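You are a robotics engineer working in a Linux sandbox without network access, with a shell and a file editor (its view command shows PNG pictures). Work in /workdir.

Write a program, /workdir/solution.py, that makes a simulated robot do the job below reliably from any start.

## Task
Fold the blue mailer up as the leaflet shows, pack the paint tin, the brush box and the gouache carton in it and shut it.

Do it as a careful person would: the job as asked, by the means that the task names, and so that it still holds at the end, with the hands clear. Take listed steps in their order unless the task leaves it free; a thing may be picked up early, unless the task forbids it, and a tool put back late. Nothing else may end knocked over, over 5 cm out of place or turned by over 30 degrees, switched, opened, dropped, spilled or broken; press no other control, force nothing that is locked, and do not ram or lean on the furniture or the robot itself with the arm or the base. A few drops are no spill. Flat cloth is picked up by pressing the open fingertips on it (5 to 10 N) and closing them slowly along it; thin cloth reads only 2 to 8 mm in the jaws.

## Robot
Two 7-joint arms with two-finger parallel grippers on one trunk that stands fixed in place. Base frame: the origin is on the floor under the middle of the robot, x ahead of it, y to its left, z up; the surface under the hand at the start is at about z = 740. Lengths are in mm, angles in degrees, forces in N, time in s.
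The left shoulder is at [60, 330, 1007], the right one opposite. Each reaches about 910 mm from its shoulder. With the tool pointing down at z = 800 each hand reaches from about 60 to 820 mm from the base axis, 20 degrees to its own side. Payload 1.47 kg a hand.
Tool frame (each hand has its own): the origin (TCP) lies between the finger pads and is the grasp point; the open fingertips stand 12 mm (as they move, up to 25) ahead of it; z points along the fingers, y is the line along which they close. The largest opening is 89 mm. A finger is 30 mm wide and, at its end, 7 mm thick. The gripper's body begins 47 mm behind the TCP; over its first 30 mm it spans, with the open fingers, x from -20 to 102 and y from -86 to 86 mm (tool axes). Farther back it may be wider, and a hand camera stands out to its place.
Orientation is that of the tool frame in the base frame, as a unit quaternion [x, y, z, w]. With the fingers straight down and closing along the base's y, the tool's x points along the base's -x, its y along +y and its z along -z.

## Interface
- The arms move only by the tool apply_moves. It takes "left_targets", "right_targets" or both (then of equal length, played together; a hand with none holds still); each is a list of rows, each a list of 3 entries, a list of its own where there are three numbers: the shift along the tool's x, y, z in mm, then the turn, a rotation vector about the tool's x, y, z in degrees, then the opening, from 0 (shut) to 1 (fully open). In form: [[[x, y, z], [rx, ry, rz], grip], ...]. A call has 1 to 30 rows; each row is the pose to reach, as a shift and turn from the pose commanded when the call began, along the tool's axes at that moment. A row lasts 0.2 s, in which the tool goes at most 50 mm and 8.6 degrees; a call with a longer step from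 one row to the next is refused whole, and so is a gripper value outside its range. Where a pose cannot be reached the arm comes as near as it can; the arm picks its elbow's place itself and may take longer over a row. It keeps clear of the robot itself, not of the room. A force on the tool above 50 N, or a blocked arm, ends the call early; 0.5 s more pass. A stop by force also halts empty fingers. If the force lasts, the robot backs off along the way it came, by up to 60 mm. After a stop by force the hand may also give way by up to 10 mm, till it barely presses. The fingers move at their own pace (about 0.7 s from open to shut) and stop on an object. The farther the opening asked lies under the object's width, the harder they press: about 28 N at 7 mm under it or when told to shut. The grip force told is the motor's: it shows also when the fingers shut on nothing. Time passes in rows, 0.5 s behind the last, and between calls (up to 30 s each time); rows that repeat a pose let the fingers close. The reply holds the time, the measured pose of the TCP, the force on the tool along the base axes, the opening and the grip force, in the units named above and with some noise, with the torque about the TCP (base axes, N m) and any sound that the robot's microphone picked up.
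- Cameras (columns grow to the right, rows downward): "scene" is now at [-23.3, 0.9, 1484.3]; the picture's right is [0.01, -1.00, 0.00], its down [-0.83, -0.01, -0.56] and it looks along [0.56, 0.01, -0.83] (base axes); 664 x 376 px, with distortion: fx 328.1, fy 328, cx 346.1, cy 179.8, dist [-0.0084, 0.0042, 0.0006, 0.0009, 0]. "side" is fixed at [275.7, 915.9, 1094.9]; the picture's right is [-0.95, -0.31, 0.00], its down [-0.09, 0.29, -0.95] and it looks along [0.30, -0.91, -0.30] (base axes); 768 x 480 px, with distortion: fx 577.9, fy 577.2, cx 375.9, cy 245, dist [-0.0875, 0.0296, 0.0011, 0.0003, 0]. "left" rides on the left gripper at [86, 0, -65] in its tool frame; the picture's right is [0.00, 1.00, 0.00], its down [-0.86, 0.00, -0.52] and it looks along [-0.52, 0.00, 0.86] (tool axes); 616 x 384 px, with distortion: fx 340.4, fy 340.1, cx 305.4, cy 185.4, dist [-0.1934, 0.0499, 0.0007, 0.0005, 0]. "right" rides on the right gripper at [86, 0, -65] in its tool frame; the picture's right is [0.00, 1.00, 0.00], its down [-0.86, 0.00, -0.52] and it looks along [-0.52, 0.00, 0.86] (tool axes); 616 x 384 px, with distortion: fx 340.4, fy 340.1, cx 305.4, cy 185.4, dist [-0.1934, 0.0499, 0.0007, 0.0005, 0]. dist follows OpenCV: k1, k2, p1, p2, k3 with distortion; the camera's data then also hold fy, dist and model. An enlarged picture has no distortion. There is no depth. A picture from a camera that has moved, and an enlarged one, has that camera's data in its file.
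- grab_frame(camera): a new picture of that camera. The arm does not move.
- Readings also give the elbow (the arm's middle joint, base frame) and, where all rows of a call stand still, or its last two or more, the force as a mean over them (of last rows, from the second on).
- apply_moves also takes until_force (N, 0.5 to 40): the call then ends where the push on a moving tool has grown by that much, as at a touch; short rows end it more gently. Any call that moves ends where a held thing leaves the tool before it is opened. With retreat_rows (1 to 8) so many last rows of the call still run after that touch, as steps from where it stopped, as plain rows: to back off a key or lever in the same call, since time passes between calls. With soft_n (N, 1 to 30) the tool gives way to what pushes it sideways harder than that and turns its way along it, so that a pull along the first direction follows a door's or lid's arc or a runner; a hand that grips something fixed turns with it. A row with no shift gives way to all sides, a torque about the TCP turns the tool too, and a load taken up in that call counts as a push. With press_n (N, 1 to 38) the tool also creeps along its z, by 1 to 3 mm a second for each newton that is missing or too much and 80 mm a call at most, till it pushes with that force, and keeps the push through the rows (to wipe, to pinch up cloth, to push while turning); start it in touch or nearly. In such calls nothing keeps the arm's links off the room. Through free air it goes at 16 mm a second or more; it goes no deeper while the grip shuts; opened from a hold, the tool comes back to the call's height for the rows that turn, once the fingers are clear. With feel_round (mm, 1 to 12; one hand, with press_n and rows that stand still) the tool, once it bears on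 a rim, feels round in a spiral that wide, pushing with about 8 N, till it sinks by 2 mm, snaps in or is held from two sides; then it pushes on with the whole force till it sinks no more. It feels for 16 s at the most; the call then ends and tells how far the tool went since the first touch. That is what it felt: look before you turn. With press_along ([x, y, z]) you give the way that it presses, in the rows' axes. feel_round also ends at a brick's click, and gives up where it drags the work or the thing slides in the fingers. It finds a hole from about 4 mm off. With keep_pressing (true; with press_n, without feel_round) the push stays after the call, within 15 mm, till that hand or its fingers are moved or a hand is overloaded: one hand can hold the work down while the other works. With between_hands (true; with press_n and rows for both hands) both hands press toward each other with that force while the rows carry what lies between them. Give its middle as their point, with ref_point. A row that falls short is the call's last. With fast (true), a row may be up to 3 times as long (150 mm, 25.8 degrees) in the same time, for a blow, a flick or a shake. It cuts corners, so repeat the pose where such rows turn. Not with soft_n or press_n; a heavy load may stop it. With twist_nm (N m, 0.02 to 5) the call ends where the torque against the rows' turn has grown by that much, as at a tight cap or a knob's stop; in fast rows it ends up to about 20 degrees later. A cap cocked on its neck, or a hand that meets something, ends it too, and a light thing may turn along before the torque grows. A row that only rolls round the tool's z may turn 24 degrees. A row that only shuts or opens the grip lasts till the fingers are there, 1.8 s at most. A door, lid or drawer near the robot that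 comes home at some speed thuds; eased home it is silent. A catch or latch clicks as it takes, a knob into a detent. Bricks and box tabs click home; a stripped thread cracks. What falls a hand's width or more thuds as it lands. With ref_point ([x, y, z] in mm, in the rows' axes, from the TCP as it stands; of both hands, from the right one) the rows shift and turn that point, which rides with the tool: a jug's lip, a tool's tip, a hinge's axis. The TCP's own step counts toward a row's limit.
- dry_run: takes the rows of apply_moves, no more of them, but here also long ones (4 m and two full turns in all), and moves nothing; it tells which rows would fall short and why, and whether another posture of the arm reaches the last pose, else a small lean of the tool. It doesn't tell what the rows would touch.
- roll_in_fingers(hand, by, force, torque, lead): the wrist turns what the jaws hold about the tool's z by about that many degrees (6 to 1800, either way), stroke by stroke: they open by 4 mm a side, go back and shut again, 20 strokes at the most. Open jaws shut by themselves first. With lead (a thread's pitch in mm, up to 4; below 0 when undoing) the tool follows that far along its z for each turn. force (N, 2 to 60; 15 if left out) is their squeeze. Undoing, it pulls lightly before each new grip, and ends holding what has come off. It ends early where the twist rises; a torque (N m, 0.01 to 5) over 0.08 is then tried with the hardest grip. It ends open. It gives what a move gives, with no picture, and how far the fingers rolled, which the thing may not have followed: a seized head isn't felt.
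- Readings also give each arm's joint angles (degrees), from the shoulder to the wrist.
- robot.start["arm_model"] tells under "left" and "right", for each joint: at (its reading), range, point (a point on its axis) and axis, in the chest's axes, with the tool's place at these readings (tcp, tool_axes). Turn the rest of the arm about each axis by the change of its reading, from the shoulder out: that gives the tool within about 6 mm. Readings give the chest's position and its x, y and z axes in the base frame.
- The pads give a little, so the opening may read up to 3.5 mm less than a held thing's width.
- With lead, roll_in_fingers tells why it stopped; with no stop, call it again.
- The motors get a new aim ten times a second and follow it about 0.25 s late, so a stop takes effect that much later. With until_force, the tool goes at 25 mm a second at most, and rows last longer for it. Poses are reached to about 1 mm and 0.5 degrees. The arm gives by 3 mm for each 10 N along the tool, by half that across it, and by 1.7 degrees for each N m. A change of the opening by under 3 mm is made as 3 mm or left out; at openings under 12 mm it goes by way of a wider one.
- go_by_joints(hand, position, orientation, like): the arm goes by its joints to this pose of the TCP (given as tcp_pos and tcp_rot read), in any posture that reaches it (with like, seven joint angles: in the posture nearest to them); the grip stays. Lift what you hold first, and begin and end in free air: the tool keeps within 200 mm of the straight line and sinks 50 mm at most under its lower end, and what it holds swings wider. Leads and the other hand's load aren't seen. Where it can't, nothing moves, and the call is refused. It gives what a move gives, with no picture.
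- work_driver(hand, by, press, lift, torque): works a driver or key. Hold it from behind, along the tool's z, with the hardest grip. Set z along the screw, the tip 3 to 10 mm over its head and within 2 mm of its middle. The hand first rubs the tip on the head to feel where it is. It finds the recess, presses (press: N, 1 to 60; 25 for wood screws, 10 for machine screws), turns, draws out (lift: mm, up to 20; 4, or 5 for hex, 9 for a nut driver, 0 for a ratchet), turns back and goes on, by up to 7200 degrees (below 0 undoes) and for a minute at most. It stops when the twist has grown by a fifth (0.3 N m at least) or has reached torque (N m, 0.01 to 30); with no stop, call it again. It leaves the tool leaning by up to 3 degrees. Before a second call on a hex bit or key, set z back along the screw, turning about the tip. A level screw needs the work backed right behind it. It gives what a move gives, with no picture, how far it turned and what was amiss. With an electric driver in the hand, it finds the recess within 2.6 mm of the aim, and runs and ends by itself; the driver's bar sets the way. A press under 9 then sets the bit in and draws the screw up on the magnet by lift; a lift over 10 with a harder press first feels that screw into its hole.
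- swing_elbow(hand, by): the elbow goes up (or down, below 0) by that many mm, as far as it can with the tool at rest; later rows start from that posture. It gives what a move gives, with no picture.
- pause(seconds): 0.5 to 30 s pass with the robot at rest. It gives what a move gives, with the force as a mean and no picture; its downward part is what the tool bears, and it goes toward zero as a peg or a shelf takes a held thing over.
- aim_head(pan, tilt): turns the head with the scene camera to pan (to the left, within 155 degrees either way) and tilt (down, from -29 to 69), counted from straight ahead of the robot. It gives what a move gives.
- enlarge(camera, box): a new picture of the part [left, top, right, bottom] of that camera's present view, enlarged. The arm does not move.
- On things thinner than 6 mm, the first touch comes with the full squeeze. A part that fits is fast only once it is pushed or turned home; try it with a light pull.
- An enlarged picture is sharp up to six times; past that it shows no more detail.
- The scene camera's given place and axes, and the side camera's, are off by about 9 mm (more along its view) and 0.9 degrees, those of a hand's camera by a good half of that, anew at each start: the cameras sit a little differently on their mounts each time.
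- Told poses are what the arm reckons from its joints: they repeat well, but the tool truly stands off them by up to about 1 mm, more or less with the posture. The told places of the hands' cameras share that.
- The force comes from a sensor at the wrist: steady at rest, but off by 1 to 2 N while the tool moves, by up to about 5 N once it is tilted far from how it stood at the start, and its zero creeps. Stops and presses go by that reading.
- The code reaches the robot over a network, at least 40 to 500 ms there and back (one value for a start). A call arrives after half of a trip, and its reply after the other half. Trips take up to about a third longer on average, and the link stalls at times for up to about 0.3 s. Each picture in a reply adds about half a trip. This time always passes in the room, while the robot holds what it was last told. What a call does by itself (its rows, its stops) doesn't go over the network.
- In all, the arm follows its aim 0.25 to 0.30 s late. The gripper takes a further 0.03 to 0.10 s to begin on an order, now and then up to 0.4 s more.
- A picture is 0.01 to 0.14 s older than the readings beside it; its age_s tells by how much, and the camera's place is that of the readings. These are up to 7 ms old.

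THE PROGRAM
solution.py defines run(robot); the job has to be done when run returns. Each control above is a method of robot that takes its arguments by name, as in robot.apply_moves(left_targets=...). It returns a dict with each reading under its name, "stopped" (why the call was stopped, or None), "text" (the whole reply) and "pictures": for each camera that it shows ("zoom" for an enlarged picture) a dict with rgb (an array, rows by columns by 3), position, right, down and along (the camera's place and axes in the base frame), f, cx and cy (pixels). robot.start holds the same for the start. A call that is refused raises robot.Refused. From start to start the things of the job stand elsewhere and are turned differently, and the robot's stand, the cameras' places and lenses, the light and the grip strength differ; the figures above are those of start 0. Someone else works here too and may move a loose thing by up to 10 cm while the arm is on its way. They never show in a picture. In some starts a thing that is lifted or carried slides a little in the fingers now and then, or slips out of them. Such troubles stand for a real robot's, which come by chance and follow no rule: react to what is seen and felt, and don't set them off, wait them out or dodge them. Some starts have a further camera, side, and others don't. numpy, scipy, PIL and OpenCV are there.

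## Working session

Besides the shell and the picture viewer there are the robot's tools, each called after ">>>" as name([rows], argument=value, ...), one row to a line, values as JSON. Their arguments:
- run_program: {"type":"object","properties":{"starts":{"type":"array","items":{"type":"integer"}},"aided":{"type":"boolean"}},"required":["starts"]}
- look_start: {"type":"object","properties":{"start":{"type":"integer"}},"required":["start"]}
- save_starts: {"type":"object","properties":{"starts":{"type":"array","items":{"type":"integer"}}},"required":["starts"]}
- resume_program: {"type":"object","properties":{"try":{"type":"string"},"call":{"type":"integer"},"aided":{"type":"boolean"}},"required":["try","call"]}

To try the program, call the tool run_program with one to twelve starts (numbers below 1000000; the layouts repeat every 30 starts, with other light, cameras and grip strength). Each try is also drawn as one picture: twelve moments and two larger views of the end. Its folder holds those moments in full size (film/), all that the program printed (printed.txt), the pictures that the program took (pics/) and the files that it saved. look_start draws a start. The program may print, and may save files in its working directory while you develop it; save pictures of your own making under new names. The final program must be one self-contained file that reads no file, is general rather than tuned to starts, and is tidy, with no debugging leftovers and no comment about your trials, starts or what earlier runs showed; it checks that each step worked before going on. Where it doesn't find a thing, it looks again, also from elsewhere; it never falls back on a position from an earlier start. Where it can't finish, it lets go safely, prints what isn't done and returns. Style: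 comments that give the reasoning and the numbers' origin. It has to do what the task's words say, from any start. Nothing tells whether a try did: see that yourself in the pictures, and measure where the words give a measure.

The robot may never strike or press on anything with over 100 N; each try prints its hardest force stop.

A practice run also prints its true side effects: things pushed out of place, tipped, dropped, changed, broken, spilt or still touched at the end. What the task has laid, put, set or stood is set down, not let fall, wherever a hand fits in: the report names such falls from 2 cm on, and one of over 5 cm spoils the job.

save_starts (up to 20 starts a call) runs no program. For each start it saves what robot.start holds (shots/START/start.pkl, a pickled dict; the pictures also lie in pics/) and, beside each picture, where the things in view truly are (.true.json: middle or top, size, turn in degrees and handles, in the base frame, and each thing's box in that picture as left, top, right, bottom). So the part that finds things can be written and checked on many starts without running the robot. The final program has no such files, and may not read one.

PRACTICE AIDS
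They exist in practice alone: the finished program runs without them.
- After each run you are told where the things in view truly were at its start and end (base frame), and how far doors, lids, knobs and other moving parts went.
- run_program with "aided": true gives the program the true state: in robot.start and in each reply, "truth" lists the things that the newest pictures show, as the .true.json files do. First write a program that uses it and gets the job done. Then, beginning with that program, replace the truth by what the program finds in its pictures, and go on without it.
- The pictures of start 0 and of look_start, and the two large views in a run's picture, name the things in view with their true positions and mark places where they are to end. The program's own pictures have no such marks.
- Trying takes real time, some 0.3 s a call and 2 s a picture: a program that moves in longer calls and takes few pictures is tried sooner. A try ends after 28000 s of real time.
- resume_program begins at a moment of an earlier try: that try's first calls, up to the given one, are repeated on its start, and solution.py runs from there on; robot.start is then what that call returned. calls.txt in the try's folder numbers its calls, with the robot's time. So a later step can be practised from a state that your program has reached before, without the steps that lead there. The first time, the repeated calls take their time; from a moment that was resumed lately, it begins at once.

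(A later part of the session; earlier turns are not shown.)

>>> run_program(starts=[0,6,24,36,56,41], aided=true)

```text
start 0: the program ran to its end; ended at 160 s after 76 calls; force stops 0; side effects: none; picture: runs/087_start0/film.png
truly, at the start (base frame, mm): blue mailer middle [510.0, 226.0, 741.0], turned -120.0 degrees; paint tin middle [546.0, -226.0, 757.0], turned -57.0 degrees; blue mailer inside top [514.0, 224.0, 743.0], turned -120.0 degrees; brush box middle [480.0, -268.0, 757.0], turned -57.0 degrees; gouache carton middle [424.0, -304.0, 757.0], turned -57.0 degrees; blue mailer right front ear middle [365.0, 163.0, 741.0], turned to -0.0 degrees (shut 90.0, open 0.0); blue mailer right outer wall middle [441.0, 107.0, 741.0], turned to 0.0 degrees (shut 90.0, open 0.0); blue mailer right wall top middle [422.0, 74.0, 741.0], turned to 0.0 degrees (shut 90.0, open 0.0); blue mailer front wall middle [427.0, 274.0, 741.0], turned to 0.0 degrees (shut 90.0, open 0.0); goods board middle [487.0, -264.0, 744.0], turned -57.0 degrees; blue mailer right inner wall middle [404.0, 42.0, 741.0], turned to 0.0 degrees (shut 90.0, open 0.0); blue mailer right back ear middle [529.0, 69.0, 741.0], turned to 0.0 degrees (shut 90.0, open 0.0); blue mailer back wall middle [594.0, 178.0, 741.0], turned to -0.0 degrees (shut 90.0, open 0.0); blue mailer left front ear middle [492.0, 384.0, 741.0], turned to -0.0 degrees (shut 90.0, open 0.0); blue mailer left outer wall middle [579.0, 346.0, 741.0], turned to 0.0 degrees (shut 90.0, open 0.0); blue mailer right lid wing middle [617.0, 29.0, 741.0], turned to 0.0 degrees (shut 90.0, open 0.0)
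truly, at the end (base frame, mm): blue mailer middle [504.0, 227.0, 741.0], turned -119.0 degrees; paint tin middle [546.0, -226.0, 757.0], turned -57.0 degrees; blue mailer inside top [507.0, 225.0, 743.0], turned -119.0 degrees; brush box middle [480.0, -268.0, 757.0], turned -57.0 degrees; gouache carton middle [424.0, -304.0, 757.0], turned -57.0 degrees; blue mailer left front ear middle [497.0, 377.0, 770.0], turned to 0.1 degrees (shut 90.0, open 0.0); goods board middle [487.0, -264.0, 744.0], turned -57.0 degrees; blue mailer front wall middle [434.0, 266.0, 771.0], turned to 58.1 degrees (shut 90.0, open 0.0); blue mailer left wall top middle [590.0, 380.0, 742.0], turned to -0.1 degrees (shut 90.0, open 0.0); blue mailer left inner wall middle [608.0, 413.0, 742.0], turned to -0.0 degrees (shut 90.0, open 0.0); blue mailer left outer wall middle [571.0, 347.0, 742.0], turned to 0.2 degrees (shut 90.0, open 0.0); blue mailer right front ear middle [372.0, 155.0, 770.0], turned to 0.0 degrees (shut 90.0, open 0.0); blue mailer left back ear middle [649.0, 292.0, 742.0], turned to 0.0 degrees (shut 90.0, open 0.0)
truly, parts that move: blue mailer right front ear turns from 90 (shut) to 0 (open) degrees: -0 at the start, -0 to -0 on the way, 0 at the end; blue mailer right outer wall turns from 90 (shut) to 0 (open) degrees: 0 at the start, 0 to 0 on the way, 0 at the end; blue mailer right wall top turns from 90 (shut) to 0 (open) degrees: 0 at the start, 0 to 0 on the way, -0 at the end; blue mailer front wall turns from 90 (shut) to 0 (open) degrees: 0 at the start, 0 to 104.9 on the way, 58.1 at the end; blue mailer right inner wall turns from 90 (shut) to 0 (open) degrees: 0 at the start, 0 to 0 on the way, -0 at the end; blue mailer right back ear turns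 from 90 (shut) to 0 (open) degrees: 0 at the start, 0 to 0 on the way, 0 at the end; blue mailer back wall turns from 90 (shut) to 0 (open) degrees: -0 at the start, -0 to -0 on the way, 0 at the end; blue mailer left front ear turns from 90 (shut) to 0 (open) degrees: -0 at the start, -0 to 0.1 on the way, 0.1 at the end
   WALL 2 -62
   at call 46 
Trouble in folding up the front wall: the front wall stands at 1 degrees only.
The mailer is folded, packed and shut.
FW=58

start 6: the program ran to its end; ended at 83 s after 47 calls; force stops 0; side effects: none; picture: runs/087_start6/film.png
truly, at the start (base frame, mm): blue mailer middle [481.0, 225.0, 741.0], turned -81.0 degrees; paint tin middle [537.0, -127.0, 757.0], turned -58.0 degrees; blue mailer inside top [485.0, 226.0, 743.0], turned -81.0 degrees; brush box middle [471.0, -168.0, 757.0], turned -58.0 degrees; gouache carton middle [414.0, -204.0, 757.0], turned -58.0 degrees; goods board middle [477.0, -164.0, 744.0], turned -58.0 degrees; blue mailer front wall middle [386.0, 210.0, 741.0], turned to 0.0 degrees (shut 90.0, open 0.0); blue mailer left front ear middle [368.0, 337.0, 741.0], turned to -0.0 degrees (shut 90.0, open 0.0); blue mailer left outer wall middle [460.0, 361.0, 741.0], turned to 0.0 degrees (shut 90.0, open 0.0); blue mailer right front ear middle [407.0, 85.0, 741.0], turned to -0.0 degrees (shut 90.0, open 0.0); blue mailer left wall top middle [454.0, 399.0, 741.0], turned to 0.0 degrees (shut 90.0, open 0.0); blue mailer back wall middle [576.0, 240.0, 741.0], turned to -0.0 degrees (shut 90.0, open 0.0); blue mailer right outer wall middle [502.0, 89.0, 741.0], turned to 0.0 degrees (shut 90.0, open 0.0); blue mailer right inner wall middle [513.0, 14.0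, 741.0], turned to 0.0 degrees (shut 90.0, open 0.0); blue mailer left back ear middle [555.0, 365.0, 741.0], turned to 0.0 degrees (shut 90.0, open 0.0); blue mailer left inner wall middle [448.0, 436.0, 741.0], turned to 0.0 degrees (shut 90.0, open 0.0)
truly, at the end (base frame, mm): blue mailer middle [478.0, 224.0, 741.0], turned -81.0 degrees; paint tin middle [537.0, -127.0, 757.0], turned -58.0 degrees; blue mailer inside top [482.0, 225.0, 743.0], turned -81.0 degrees; brush box middle [471.0, -168.0, 757.0], turned -58.0 degrees; gouache carton middle [414.0, -204.0, 757.0], turned -58.0 degrees; blue mailer left inner wall middle [444.0, 435.0, 742.0], turned to -0.0 degrees (shut 90.0, open 0.0); blue mailer left front ear middle [380.0, 338.0, 770.0], turned to 0.0 degrees (shut 90.0, open 0.0); blue mailer left wall top middle [450.0, 398.0, 742.0], turned to -0.0 degrees (shut 90.0, open 0.0); blue mailer left outer wall middle [456.0, 361.0, 742.0], turned to 0.0 degrees (shut 90.0, open 0.0); goods board middle [477.0, -164.0, 744.0], turned -58.0 degrees; blue mailer left back ear middle [551.0, 365.0, 742.0], turned to 0.0 degrees (shut 90.0, open 0.0); blue mailer front wall middle [399.0, 212.0, 771.0], turned to 58.3 degrees (shut 90.0, open 0.0); blue mailer left lid wing middle [648.0, 371.0, 742.0], turned to 0.0 degrees (shut 90.0, open 0.0); blue mailer back wall middle [573.0, 239.0, 742.0], turned to 0.0 degrees (shut 90.0, open 0.0)
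truly, parts that move: blue mailer front wall turns from 90 (shut) to 0 (open) degrees: 0 at the start, 0 to 105.6 on the way, 58.3 at the end; blue mailer left front ear turns from 90 (shut) to 0 (open) degrees: -0 at the start, -0 to -0 on the way, 0 at the end; blue mailer left outer wall turns from 90 (shut) to 0 (open) degrees: 0 at the start, 0 to 0 on the way, 0 at the end; blue mailer right front ear turns from 90 (shut) to 0 (open) degrees: -0 at the start, -0 to -0 on the way, -0 at the end; blue mailer left wall top turns from 90 (shut) to 0 (open) degrees: 0 at the start, 0 to 0 on the way, -0 at the end; blue mailer back wall turns from 90 (shut) to 0 (open) degrees: -0 at the start, -0 to -0 on the way, 0 at the end; blue mailer right outer wall turns from 90 (shut) to 0 (open) degrees: 0 at the start, 0 to 0.1 on the way, 0.1 at the end; blue mailer right inner wall turns from 90 (shut) to 0 (open) degrees: 0 at the start, 0 to 0 on the way, 0 at the end
   WALL 2 -15
The mailer is folded, packed and shut.
FW=58

start 24: the program ran to its end; ended at 123 s after 56 calls; force stops 0; side effects: none; picture: runs/087_start24/film.png
truly, at the start (base frame, mm): blue mailer middle [391.0, 235.0, 741.0], turned -81.0 degrees; paint tin middle [578.0, -125.0, 757.0], turned -7.0 degrees; blue mailer inside top [395.0, 235.0, 743.0], turned -81.0 degrees; brush box middle [569.0, -202.0, 757.0], turned -7.0 degrees; gouache carton middle [561.0, -268.0, 757.0], turned -7.0 degrees; blue mailer right outer wall middle [412.0, 98.0, 741.0], turned to 0.0 degrees (shut 90.0, open 0.0); blue mailer right back ear middle [504.0, 123.0, 741.0], turned to 0.0 degrees (shut 90.0, open 0.0); blue mailer back wall middle [487.0, 249.0, 741.0],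 turned to -0.0 degrees (shut 90.0, open 0.0); blue mailer right wall top middle [418.0, 61.0, 741.0], turned to 0.0 degrees (shut 90.0, open 0.0); blue mailer right front ear middle [317.0, 94.0, 741.0], turned to -0.0 degrees (shut 90.0, open 0.0); blue mailer right inner wall middle [424.0, 24.0, 741.0], turned to 0.0 degrees (shut 90.0, open 0.0); blue mailer front wall middle [297.0, 220.0, 741.0], turned to 0.0 degrees (shut 90.0, open 0.0); blue mailer right lid wing middle [598.0, 147.0, 741.0], turned to 0.0 degrees (shut 90.0, open 0.0); blue mailer lid middle [580.0, 263.0, 741.0], turned to -0.0 degrees (shut 90.0, open 0.0); blue mailer left back ear middle [466.0, 375.0, 741.0], turned to 0.0 degrees (shut 90.0, open 0.0); blue mailer left outer wall middle [371.0, 371.0, 741.0], turned to 0.0 degrees (shut 90.0, open 0.0)
truly, at the end (base frame, mm): blue mailer middle [457.0, 245.0, 742.0], turned -83.0 degrees; paint tin middle [578.0, -125.0, 757.0], turned -7.0 degrees; blue mailer inside top [461.0, 245.0, 743.0], turned -83.0 degrees; brush box middle [569.0, -202.0, 757.0], turned -7.0 degrees; gouache carton middle [561.0, -268.0, 757.0], turned -7.0 degrees; blue mailer left inner wall middle [433.0, 457.0, 742.0], turned to 0.1 degrees (shut 90.0, open 0.0); blue mailer left front ear middle [364.0, 363.0, 769.0], turned to 0.0 degrees (shut 90.0, open 0.0); blue mailer left wall top middle [437.0, 420.0, 742.0], turned to -0.1 degrees (shut 90.0, open 0.0); blue mailer left outer wall middle [442.0, 382.0, 742.0], turned to 0.0 degrees (shut 90.0, open 0.0); blue mailer left back ear middle [537.0, 382.0, 742.0], turned to 0.0 degrees (shut 90.0, open 0.0); blue mailer front wall middle [378.0, 236.0, 770.0], turned to 56.9 degrees (shut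 90.0, open 0.0); goods board middle [570.0, -194.0, 744.0], turned -7.0 degrees; blue mailer left lid wing middle [633.0, 384.0, 742.0], turned to 0.0 degrees (shut 90.0, open 0.0); blue mailer back wall middle [553.0, 256.0, 742.0], turned to 0.0 degrees (shut 90.0, open 0.0); blue mailer lid middle [646.0, 267.0, 742.0], turned to -0.0 degrees (shut 90.0, open 0.0)
truly, parts that move: blue mailer right outer wall turns from 90 (shut) to 0 (open) degrees: 0 at the start, 0 to 0 on the way, 0 at the end; blue mailer right back ear turns from 90 (shut) to 0 (open) degrees: 0 at the start, 0 to 0 on the way, 0 at the end; blue mailer back wall turns from 90 (shut) to 0 (open) degrees: -0 at the start, -0 to -0 on the way, 0 at the end; blue mailer right wall top turns from 90 (shut) to 0 (open) degrees: 0 at the start, -0.1 to 0 on the way, -0.1 at the end; blue mailer right front ear turns from 90 (shut) to 0 (open) degrees: -0 at the start, -0 to -0 on the way, 0 at the end; blue mailer right inner wall turns from 90 (shut) to 0 (open) degrees: 0 at the start, 0 to 0.1 on the way, 0.1 at the end; blue mailer front wall turns from 90 (shut) to 0 (open) degrees: 0 at the start, 0 to 102.7 on the way, 56.9 at the end; blue mailer right lid wing turns from 90 (shut) to 0 (open) degrees: 0 at the start, 0 to 0 on the way, 0 at the end
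   WALL 2 -15
The mailer is folded, packed and shut.
FW=57

start 36: the program ran to its end; ended at 143 s after 77 calls; force stops 0; side effects: none; picture: runs/087_start36/film.png
truly, at the start (base frame, mm): blue mailer middle [481.0, 225.0, 741.0], turned -81.0 degrees; paint tin middle [537.0, -127.0, 757.0], turned -58.0 degrees; blue mailer inside top [485.0, 226.0, 743.0], turned -81.0 degrees; brush box middle [471.0, -168.0, 757.0], turned -58.0 degrees; gouache carton middle [414.0, -204.0, 757.0], turned -58.0 degrees; blue mailer front wall middle [386.0, 210.0, 741.0], turned to 0.0 degrees (shut 90.0, open 0.0); goods board middle [477.0, -164.0, 744.0], turned -58.0 degrees; blue mailer left front ear middle [368.0, 337.0, 741.0], turned to -0.0 degrees (shut 90.0, open 0.0); blue mailer left outer wall middle [460.0, 361.0, 741.0], turned to 0.0 degrees (shut 90.0, open 0.0); blue mailer right front ear middle [407.0, 85.0, 741.0], turned to -0.0 degrees (shut 90.0, open 0.0); blue mailer left wall top middle [454.0, 399.0, 741.0], turned to 0.0 degrees (shut 90.0, open 0.0); blue mailer back wall middle [576.0, 240.0, 741.0], turned to -0.0 degrees (shut 90.0, open 0.0); blue mailer right outer wall middle [502.0, 89.0, 741.0], turned to 0.0 degrees (shut 90.0, open 0.0); blue mailer left back ear middle [555.0, 365.0, 741.0], turned to 0.0 degrees (shut 90.0, open 0.0); blue mailer left inner wall middle [448.0, 436.0, 741.0], turned to 0.0 degrees (shut 90.0, open 0.0); blue mailer right inner wall middle [513.0, 14.0, 741.0], turned to 0.0 degrees (shut 90.0, open 0.0)
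truly, at the end (base frame, mm): blue mailer middle [475.0, 225.0, 742.0], turned -81.0 degrees; paint tin middle [537.0, -127.0, 757.0], turned -58.0 degrees; blue mailer inside top [479.0, 225.0, 743.0], turned -81.0 degrees; brush box middle [471.0, -168.0, 757.0], turned -58.0 degrees; gouache carton middle [414.0, -204.0, 757.0], turned -58.0 degrees; blue mailer left inner wall middle [442.0, 435.0, 742.0], turned to -0.0 degrees (shut 90.0, open 0.0); blue mailer left front ear middle [377.0, 338.0, 770.0], turned to 0.0 degrees (shut 90.0, open 0.0); blue mailer left wall top middle [447.0, 398.0, 742.0], turned to -0.0 degrees (shut 90.0, open 0.0); blue mailer left outer wall middle [453.0, 361.0, 742.0], turned to 0.0 degrees (shut 90.0, open 0.0); goods board middle [477.0, -164.0, 744.0], turned -58.0 degrees; blue mailer left back ear middle [549.0, 365.0, 742.0], turned to 0.0 degrees (shut 90.0, open 0.0); blue mailer front wall middle [397.0, 212.0, 771.0], turned to 58.4 degrees (shut 90.0, open 0.0); blue mailer left lid wing middle [645.0, 371.0, 742.0], turned to 0.0 degrees (shut 90.0, open 0.0); blue mailer back wall middle [570.0, 240.0, 742.0], turned to 0.0 degrees (shut 90.0, open 0.0)
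truly, parts that move: blue mailer front wall turns from 90 (shut) to 0 (open) degrees: 0 at the start, 0 to 105.4 on the way, 58.4 at the end; blue mailer left front ear turns from 90 (shut) to 0 (open) degrees: -0 at the start, -0 to -0 on the way, 0 at the end; blue mailer left outer wall turns from 90 (shut) to 0 (open) degrees: 0 at the start, 0 to 0 on the way, 0 at the end; blue mailer right front ear turns from 90 (shut) to 0 (open) degrees: -0 at the start, -0 to -0 on the way, -0 at the end; blue mailer left wall top turns from 90 (shut) to 0 (open) degrees: 0 at the start, 0 to 0 on the way, -0 at the end; blue mailer back wall turns from 90 (shut) to 0 (open) degrees: -0 at the start, -0 to -0 on the way, 0 at the end; blue mailer right outer wall turns from 90 (shut) to 0 (open) degrees: 0 at the start, 0 to 0.1 on the way, 0.1 at the end; blue mailer left back ear turns from 90 (shut) to 0 (open) degrees: 0 at the start, 0 to 0 on the way, 0 at the end
   WALL 2 -17
   at call 47 FW=7
Trouble in folding up the front wall: the front wall stands at 8 degrees only.
The mailer is folded, packed and shut.
FW=58

start 56: the program ran to its end; ended at 117 s after 56 calls; force stops 0; side effects: none; picture: runs/087_start56/film.png
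truly, at the start (base frame, mm): blue mailer middle [382.0, 194.0, 741.0], turned -82.0 degrees; paint tin middle [544.0, -235.0, 757.0], turned 91.0 degrees; blue mailer inside top [386.0, 195.0, 743.0], turned -82.0 degrees; brush box middle [622.0, -234.0, 757.0], turned 91.0 degrees; gouache carton middle [689.0, -233.0, 757.0], turned 91.0 degrees; blue mailer back wall middle [477.0, 208.0, 741.0], turned to -0.0 degrees (shut 90.0, open 0.0); blue mailer lid middle [570.0, 221.0, 741.0], turned to -0.0 degrees (shut 90.0, open 0.0); blue mailer left back ear middle [458.0, 334.0, 741.0], turned to 0.0 degrees (shut 90.0, open 0.0); blue mailer left lid wing middle [554.0, 337.0, 741.0], turned to 0.0 degrees (shut 90.0, open 0.0); blue mailer right back ear middle [493.0, 81.0, 741.0], turned to 0.0 degrees (shut 90.0, open 0.0); blue mailer right lid wing middle [587.0, 104.0, 741.0], turned to 0.0 degrees (shut 90.0, open 0.0); blue mailer tuck flap middle [660.0, 233.0, 741.0], turned to -0.0 degrees (shut 90.0, open 0.0); blue mailer left outer wall middle [363.0, 331.0, 741.0], turned to 0.0 degrees (shut 90.0, open 0.0); blue mailer right outer wall middle [401.0, 58.0, 741.0], turned to 0.0 degrees (shut 90.0, open 0.0); blue mailer right inner wall middle [411.0, -17.0, 741.0], turned to 0.0 degrees (shut 90.0, open 0.0); blue mailer left wall top middle [357.0, 368.0, 741.0], turned to 0.0 degrees (shut 90.0, open 0.0)
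truly, at the end (base frame, mm): blue mailer middle [427.0, 202.0, 742.0], turned -83.0 degrees; paint tin middle [544.0, -235.0, 757.0], turned 91.0 degrees; blue mailer inside top [431.0, 202.0, 743.0], turned -83.0 degrees; brush box middle [622.0, -234.0, 757.0], turned 91.0 degrees; gouache carton middle [689.0, -233.0, 757.0], turned 91.0 degrees; blue mailer left inner wall middle [400.0, 413.0, 742.0], turned to 0.1 degrees (shut 90.0, open 0.0); blue mailer left wall top middle [405.0, 376.0, 742.0], turned to -0.1 degrees (shut 90.0, open 0.0); blue mailer left front ear middle [332.0, 318.0, 770.0], turned to 0.0 degrees (shut 90.0, open 0.0); blue mailer left outer wall middle [409.0, 339.0, 742.0], turned to 0.0 degrees (shut 90.0, open 0.0); blue mailer left back ear middle [505.0, 340.0, 742.0], turned to 0.0 degrees (shut 90.0, open 0.0); goods board middle [614.0, -234.0, 744.0], turned 91.0 degrees; blue mailer left lid wing middle [601.0, 343.0, 742.0], turned to 0.0 degrees (shut 90.0, open 0.0); blue mailer front wall middle [348.0, 192.0, 771.0], turned to 58.0 degrees (shut 90.0, open 0.0); blue mailer back wall middle [523.0, 214.0, 742.0], turned to 0.0 degrees (shut 90.0, open 0.0); blue mailer right inner wall middle [455.0, -10.0, 742.0], turned to 0.1 degrees (shut 90.0, open 0.0)
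truly, parts that move: blue mailer back wall turns from 90 (shut) to 0 (open) degrees: -0 at the start, -0 to -0 on the way, 0 at the end; blue mailer lid turns from 90 (shut) to 0 (open) degrees: -0 at the start, -0 to -0 on the way, -0 at the end; blue mailer left back ear turns from 90 (shut) to 0 (open) degrees: 0 at the start, 0 to 0 on the way, 0 at the end; blue mailer left lid wing turns from 90 (shut) to 0 (open) degrees: 0 at the start, 0 to 0 on the way, 0 at the end; blue mailer right back ear turns from 90 (shut) to 0 (open) degrees: 0 at the start, 0 to 0 on the way, 0 at the end; blue mailer right lid wing turns from 90 (shut) to 0 (open) degrees: 0 at the start, 0 to 0 on the way, 0 at the end; blue mailer tuck flap turns from 90 (shut) to 0 (open) degrees: -0 at the start, -0 to -0 on the way, -0 at the end; blue mailer left outer wall turns from 90 (shut) to 0 (open) degrees: 0 at the start, 0 to 0 on the way, 0 at the end
   WALL 2 -61
The mailer is folded, packed and shut.
FW=58

start 41: the program ran to its end; ended at 98 s after 47 calls; force stops 0; side effects: none; picture: runs/087_start41/film.png
truly, at the start (base frame, mm): blue mailer middle [474.0, 235.0, 741.0], turned -126.0 degrees; paint tin middle [574.0, -245.0, 757.0], turned -123.0 degrees; blue mailer inside top [477.0, 232.0, 743.0], turned -126.0 degrees; brush box middle [509.0, -203.0, 757.0], turned -123.0 degrees; gouache carton middle [453.0, -166.0, 757.0], turned -123.0 degrees; blue mailer right outer wall middle [394.0, 122.0, 741.0], turned to 0.0 degrees (shut 90.0, open 0.0); blue mailer right back ear middle [477.0, 76.0, 741.0], turned to 0.0 degrees (shut 90.0, open 0.0); blue mailer right wall top middle [372.0, 92.0, 741.0], turned to 0.0 degrees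 (shut 90.0, open 0.0); blue mailer right front ear middle [323.0, 186.0, 741.0], turned to -0.0 degrees (shut 90.0, open 0.0); blue mailer back wall middle [552.0, 179.0, 741.0], turned to -0.0 degrees (shut 90.0, open 0.0); blue mailer right inner wall middle [350.0, 61.0, 741.0], turned to 0.0 degrees (shut 90.0, open 0.0); blue mailer front wall middle [396.0, 290.0, 741.0], turned to 0.0 degrees (shut 90.0, open 0.0); blue mailer right lid wing middle [560.0, 28.0, 741.0], turned to 0.0 degrees (shut 90.0, open 0.0); blue mailer lid middle [629.0, 124.0, 741.0], turned to 0.0 degrees (shut 90.0, open 0.0); blue mailer left outer wall middle [554.0, 347.0, 741.0], turned to 0.0 degrees (shut 90.0, open 0.0); blue mailer left back ear middle [625.0, 283.0, 741.0], turned to 0.0 degrees (shut 90.0, open 0.0)
truly, at the end (base frame, mm): blue mailer middle [471.0, 236.0, 742.0], turned -125.0 degrees; paint tin middle [574.0, -245.0, 757.0], turned -123.0 degrees; blue mailer inside top [474.0, 234.0, 743.0], turned -125.0 degrees; brush box middle [509.0, -203.0, 757.0], turned -123.0 degrees; gouache carton middle [453.0, -166.0, 757.0], turned -123.0 degrees; blue mailer left front ear middle [480.0, 386.0, 770.0], turned to 0.0 degrees (shut 90.0, open 0.0); blue mailer front wall middle [406.0, 282.0, 771.0], turned to 58.3 degrees (shut 90.0, open 0.0); goods board middle [516.0, -207.0, 744.0], turned -123.0 degrees; blue mailer left wall top middle [572.0, 379.0, 742.0], turned to -0.0 degrees (shut 90.0, open 0.0); blue mailer left outer wall middle [550.0, 349.0, 742.0], turned to 0.0 degrees (shut 90.0, open 0.0); blue mailer left inner wall middle [594.0, 410.0, 742.0], turned to -0.0 degrees (shut 90.0, open 0.0); blue mailer right front ear middle [332.0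, 177.0, 770.0], turned to -0.0 degrees (shut 90.0, open 0.0); blue mailer left back ear middle [622.0, 285.0, 742.0], turned to 0.0 degrees (shut 90.0, open 0.0)
truly, parts that move: blue mailer right outer wall turns from 90 (shut) to 0 (open) degrees: 0 at the start, 0 to 0.1 on the way, 0.1 at the end; blue mailer right back ear turns from 90 (shut) to 0 (open) degrees: 0 at the start, 0 to 0 on the way, 0 at the end; blue mailer right wall top turns from 90 (shut) to 0 (open) degrees: 0 at the start, 0 to 0 on the way, -0 at the end; blue mailer right front ear turns from 90 (shut) to 0 (open) degrees: -0 at the start, -0 to -0 on the way, -0 at the end; blue mailer back wall turns from 90 (shut) to 0 (open) degrees: -0 at the start, -0 to -0 on the way, 0 at the end; blue mailer right inner wall turns from 90 (shut) to 0 (open) degrees: 0 at the start, 0 to 0 on the way, 0 at the end; blue mailer front wall turns from 90 (shut) to 0 (open) degrees: 0 at the start, 0 to 104.8 on the way, 58.3 at the end; blue mailer right lid wing turns from 90 (shut) to 0 (open) degrees: 0 at the start, 0 to 0 on the way, 0 at the end
   WALL 2 -17
The mailer is folded, packed and shut.
FW=58
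```

```bash
cd /workdir; for r in $(ls -d runs/087*); do echo $r; grep -B3 -A2 -m1 "FW=[1-9][0-9]" $r/trace.txt | cut -c1-130; done
```

```text
runs/087_start0
64 apply 126s |l -45,-136,1 F-0,-16,7 g0 |r -52,32,4 F3,6,23 g0 |  @1,-0,1 -1
65 apply 128s |l -45,-135,1 F-1,-18,8 g0 |r -52,32,4 F1,7,22 g0 |  @1,-0,1 -1
66 apply 129s |l -45,-135,1 F-0,-16,3 g0 |r -52,32,4 F1,7,22 g0 |  @1,-0,1 -1
67 apply 136s |l -45,-116,46 F2,-14,8 g0 |r -52,32,4 F1,7,22 g0 | FW=43 @1,-0,1 -1
68 apply 138s |l -44,-140,8 F-0,-0,0 g0 |r -52,32,4 F1,7,22 g0 | FW=18 @1,-0,1 -1
69 apply 145s |l -45,-55,51 F-1,-3,-1 g0 |r -52,32,4 F2,7,22 g0 | FW=105 @1,-0,1 -1
runs/087_start24
44 apply 91s |l -41,30,4 F0,7,27 g0 |r -45,-133,1 F2,-15,4 g0 |  @-0,-0,1 -0
45 apply 92s |l -41,30,4 F0,7,27 g0 |r -45,-133,1 F-2,-15,3 g0 |  @-0,-0,1 -0
46 apply 94s |l -41,30,4 F0,7,27 g0 |r -45,-133,1 F2,-18,5 g0 |  @0,1,1 -0
47 apply 101s |l -41,30,4 F1,9,26 g0 |r -45,-111,50 F2,-11,6 g0 | FW=46 @0,1,1 -0
48 apply 104s |l -41,30,4 F1,8,27 g0 |r -44,-140,7 F0,-0,0 g0 | FW=21 @0,1,1 -0
49 apply 111s |l -41,30,4 F1,8,27 g0 |r -45,-55,52 F1,-4,0 g0 | FW=103 @0,1,1 -0
runs/087_start36
65 apply 113s |l -41,30,3 F1,7,29 g0 |r -45,-145,-0 F4,-19,6 g0 | FW=7 @-0,-1,1 0
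66 apply 114s |l -41,30,3 F1,7,29 g0 |r -45,-145,-0 F-2,-16,2 g0 | FW=7 @-0,-1,1 0
67 apply 115s |l -41,30,3 F1,8,29 g0 |r -45,-145,-0 F1,-18,3 g0 | FW=7 @-0,-1,1 0
68 apply 122s |l -41,30,3 F1,7,30 g0 |r -41,-117,44 F-2,-4,-1 g0 | FW=53 @-0,-1,1 0
69 apply 124s |l -41,30,3 F0,7,30 g0 |r -44,-142,8 F-0,-0,-0 g0 | FW=24 @-0,-1,1 0
70 apply 131s |l -41,30,3 F1,7,30 g0 |r -45,-56,53 F1,-3,-1 g0 | FW=105 @-0,-1,1 0
runs/087_start41
35 apply 65s |l -44,-136,-0 F-1,-17,7 g0 |r -53,31,4 F2,7,24 g0 |  @-2,-0,1 -0
36 apply 66s |l -44,-136,-0 F-0,-17,6 g0 |r -53,31,4 F2,7,24 g0 |  @-2,-0,1 -0
37 apply 68s |l -44,-136,-0 F-0,-17,6 g0 |r -53,31,4 F-0,7,23 g0 |  @-2,-0,1 -0
38 apply 74s |l -44,-117,45 F3,-11,5 g0 |r -53,31,4 F-0,7,23 g0 | FW=42 @-2,1,1 -0
39 apply 77s |l -44,-140,8 F0,0,0 g0 |r -53,31,4 F0,7,23 g0 | FW=18 @-2,1,1 -0
40 apply 84s |l -45,-55,52 F1,-3,-0 g0 |r -53,31,4 F0,7,24 g0 | FW=105 @-2,1,1 -0
runs/087_start56
44 apply 85s |l 45,29,3 F0,6,28 g0 |r 44,-137,0 F3,-10,6 g0 |  @0,-1,1 -1
45 apply 86s |l 45,29,3 F1,6,28 g0 |r 45,-136,0 F2,-14,6 g0 |  @0,-1,1 -1
46 apply 88s |l 45,29,3 F0,6,28 g0 |r 45,-136,0 F-0,-16,4 g0 |  @0,-1,1 -1
47 apply 94s |l 45,29,3 F1,6,27 g0 |r 45,-115,48 F0,-11,6 g0 | FW=45 @0,-1,1 0
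48 apply 97s |l 45,29,3 F1,6,28 g0 |r 44,-140,8 F0,0,-0 g0 | FW=19 @0,-1,1 0
49 apply 104s |l 45,29,3 F0,6,28 g0 |r 45,-56,52 F-0,-3,-1 g0 | FW=105 @0,-1,1 0
runs/087_start6
35 apply 53s |l -41,29,4 F-1,6,28 g0 |r -45,-138,1 F4,-11,6 g0 |  @-2,-2,1 0
36 apply 55s |l -41,29,4 F-1,6,28 g0 |r -45,-138,1 F3,-14,5 g0 |  @-2,-2,1 0
37 apply 56s |l -41,29,4 F-1,6,28 g0 |r -45,-138,1 F0,-16,5 g0 |  @-1,-1,1 0
38 apply 63s |l -41,30,4 F-1,6,28 g0 |r -45,-117,48 F-0,-10,5 g0 | FW=45 @-1,-1,1 0
39 apply 66s |l -41,29,4 F-1,6,29 g0 |r -45,-142,8 F0,-0,0 g0 | FW=19 @-1,-1,1 0
40 apply 72s |l -41,29,4 F-1,6,29 g0 |r -45,-56,52 F-0,-3,-1 g0 | FW=106 @-1,-1,1 0
```

```bash
cd /workdir; ls; ls dev; wc -l src/*; cp -r src dev/src_0915; ls runs | tail -20
```

```text
__pycache__
dev
pics
runs
shots
solution.py
src
start0
view
base.py
e1.py
e10.py
e11.py
e12.py
e13.py
e2.py
e3.py
e4.py
e5.py
e6.py
e7.py
e8.py
e9.py
ed.py
f.sh
fake.py
fitk.py
hook.py
kin.py
lay.py
lib.py
mk.sh
mont.py
out.sh
rect.py
rf.py
src_0410
src_0530
src_0600
src_0745
steps.py
summ.py
t1.py
t10.py
t11.py
t12.py
t13.py
t14.py
t15.py
t16.py
t17.py
t18.py
t19.py
t2.py
t20.py
t21.py
t22.py
t23.py
t24.py
t25.py
t26.py
t27.py
t28.py
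t29.py
t3.py
t30.py
t4.py
t5.py
t6.py
t7.py
t8.py
t9.py
tr.sh
v1.py
vl.py
wall.py
x.py
x1.py
x2.py
  474 src/1_rig.py
  142 src/2_bodies.py
  374 src/3_sight.py
  265 src/4_job.py
  388 src/5_fold.py
  395 src/6_pack.py
 2038 total
082_start12
082_start22
082_start8
083_start0
084_start0
084_start11
084_start2
084_start24
084_start6
085_start6
086_start0
086_start11
086_start24
086_start6
087_start0
087_start24
087_start36
087_start41
087_start56
087_start6
```

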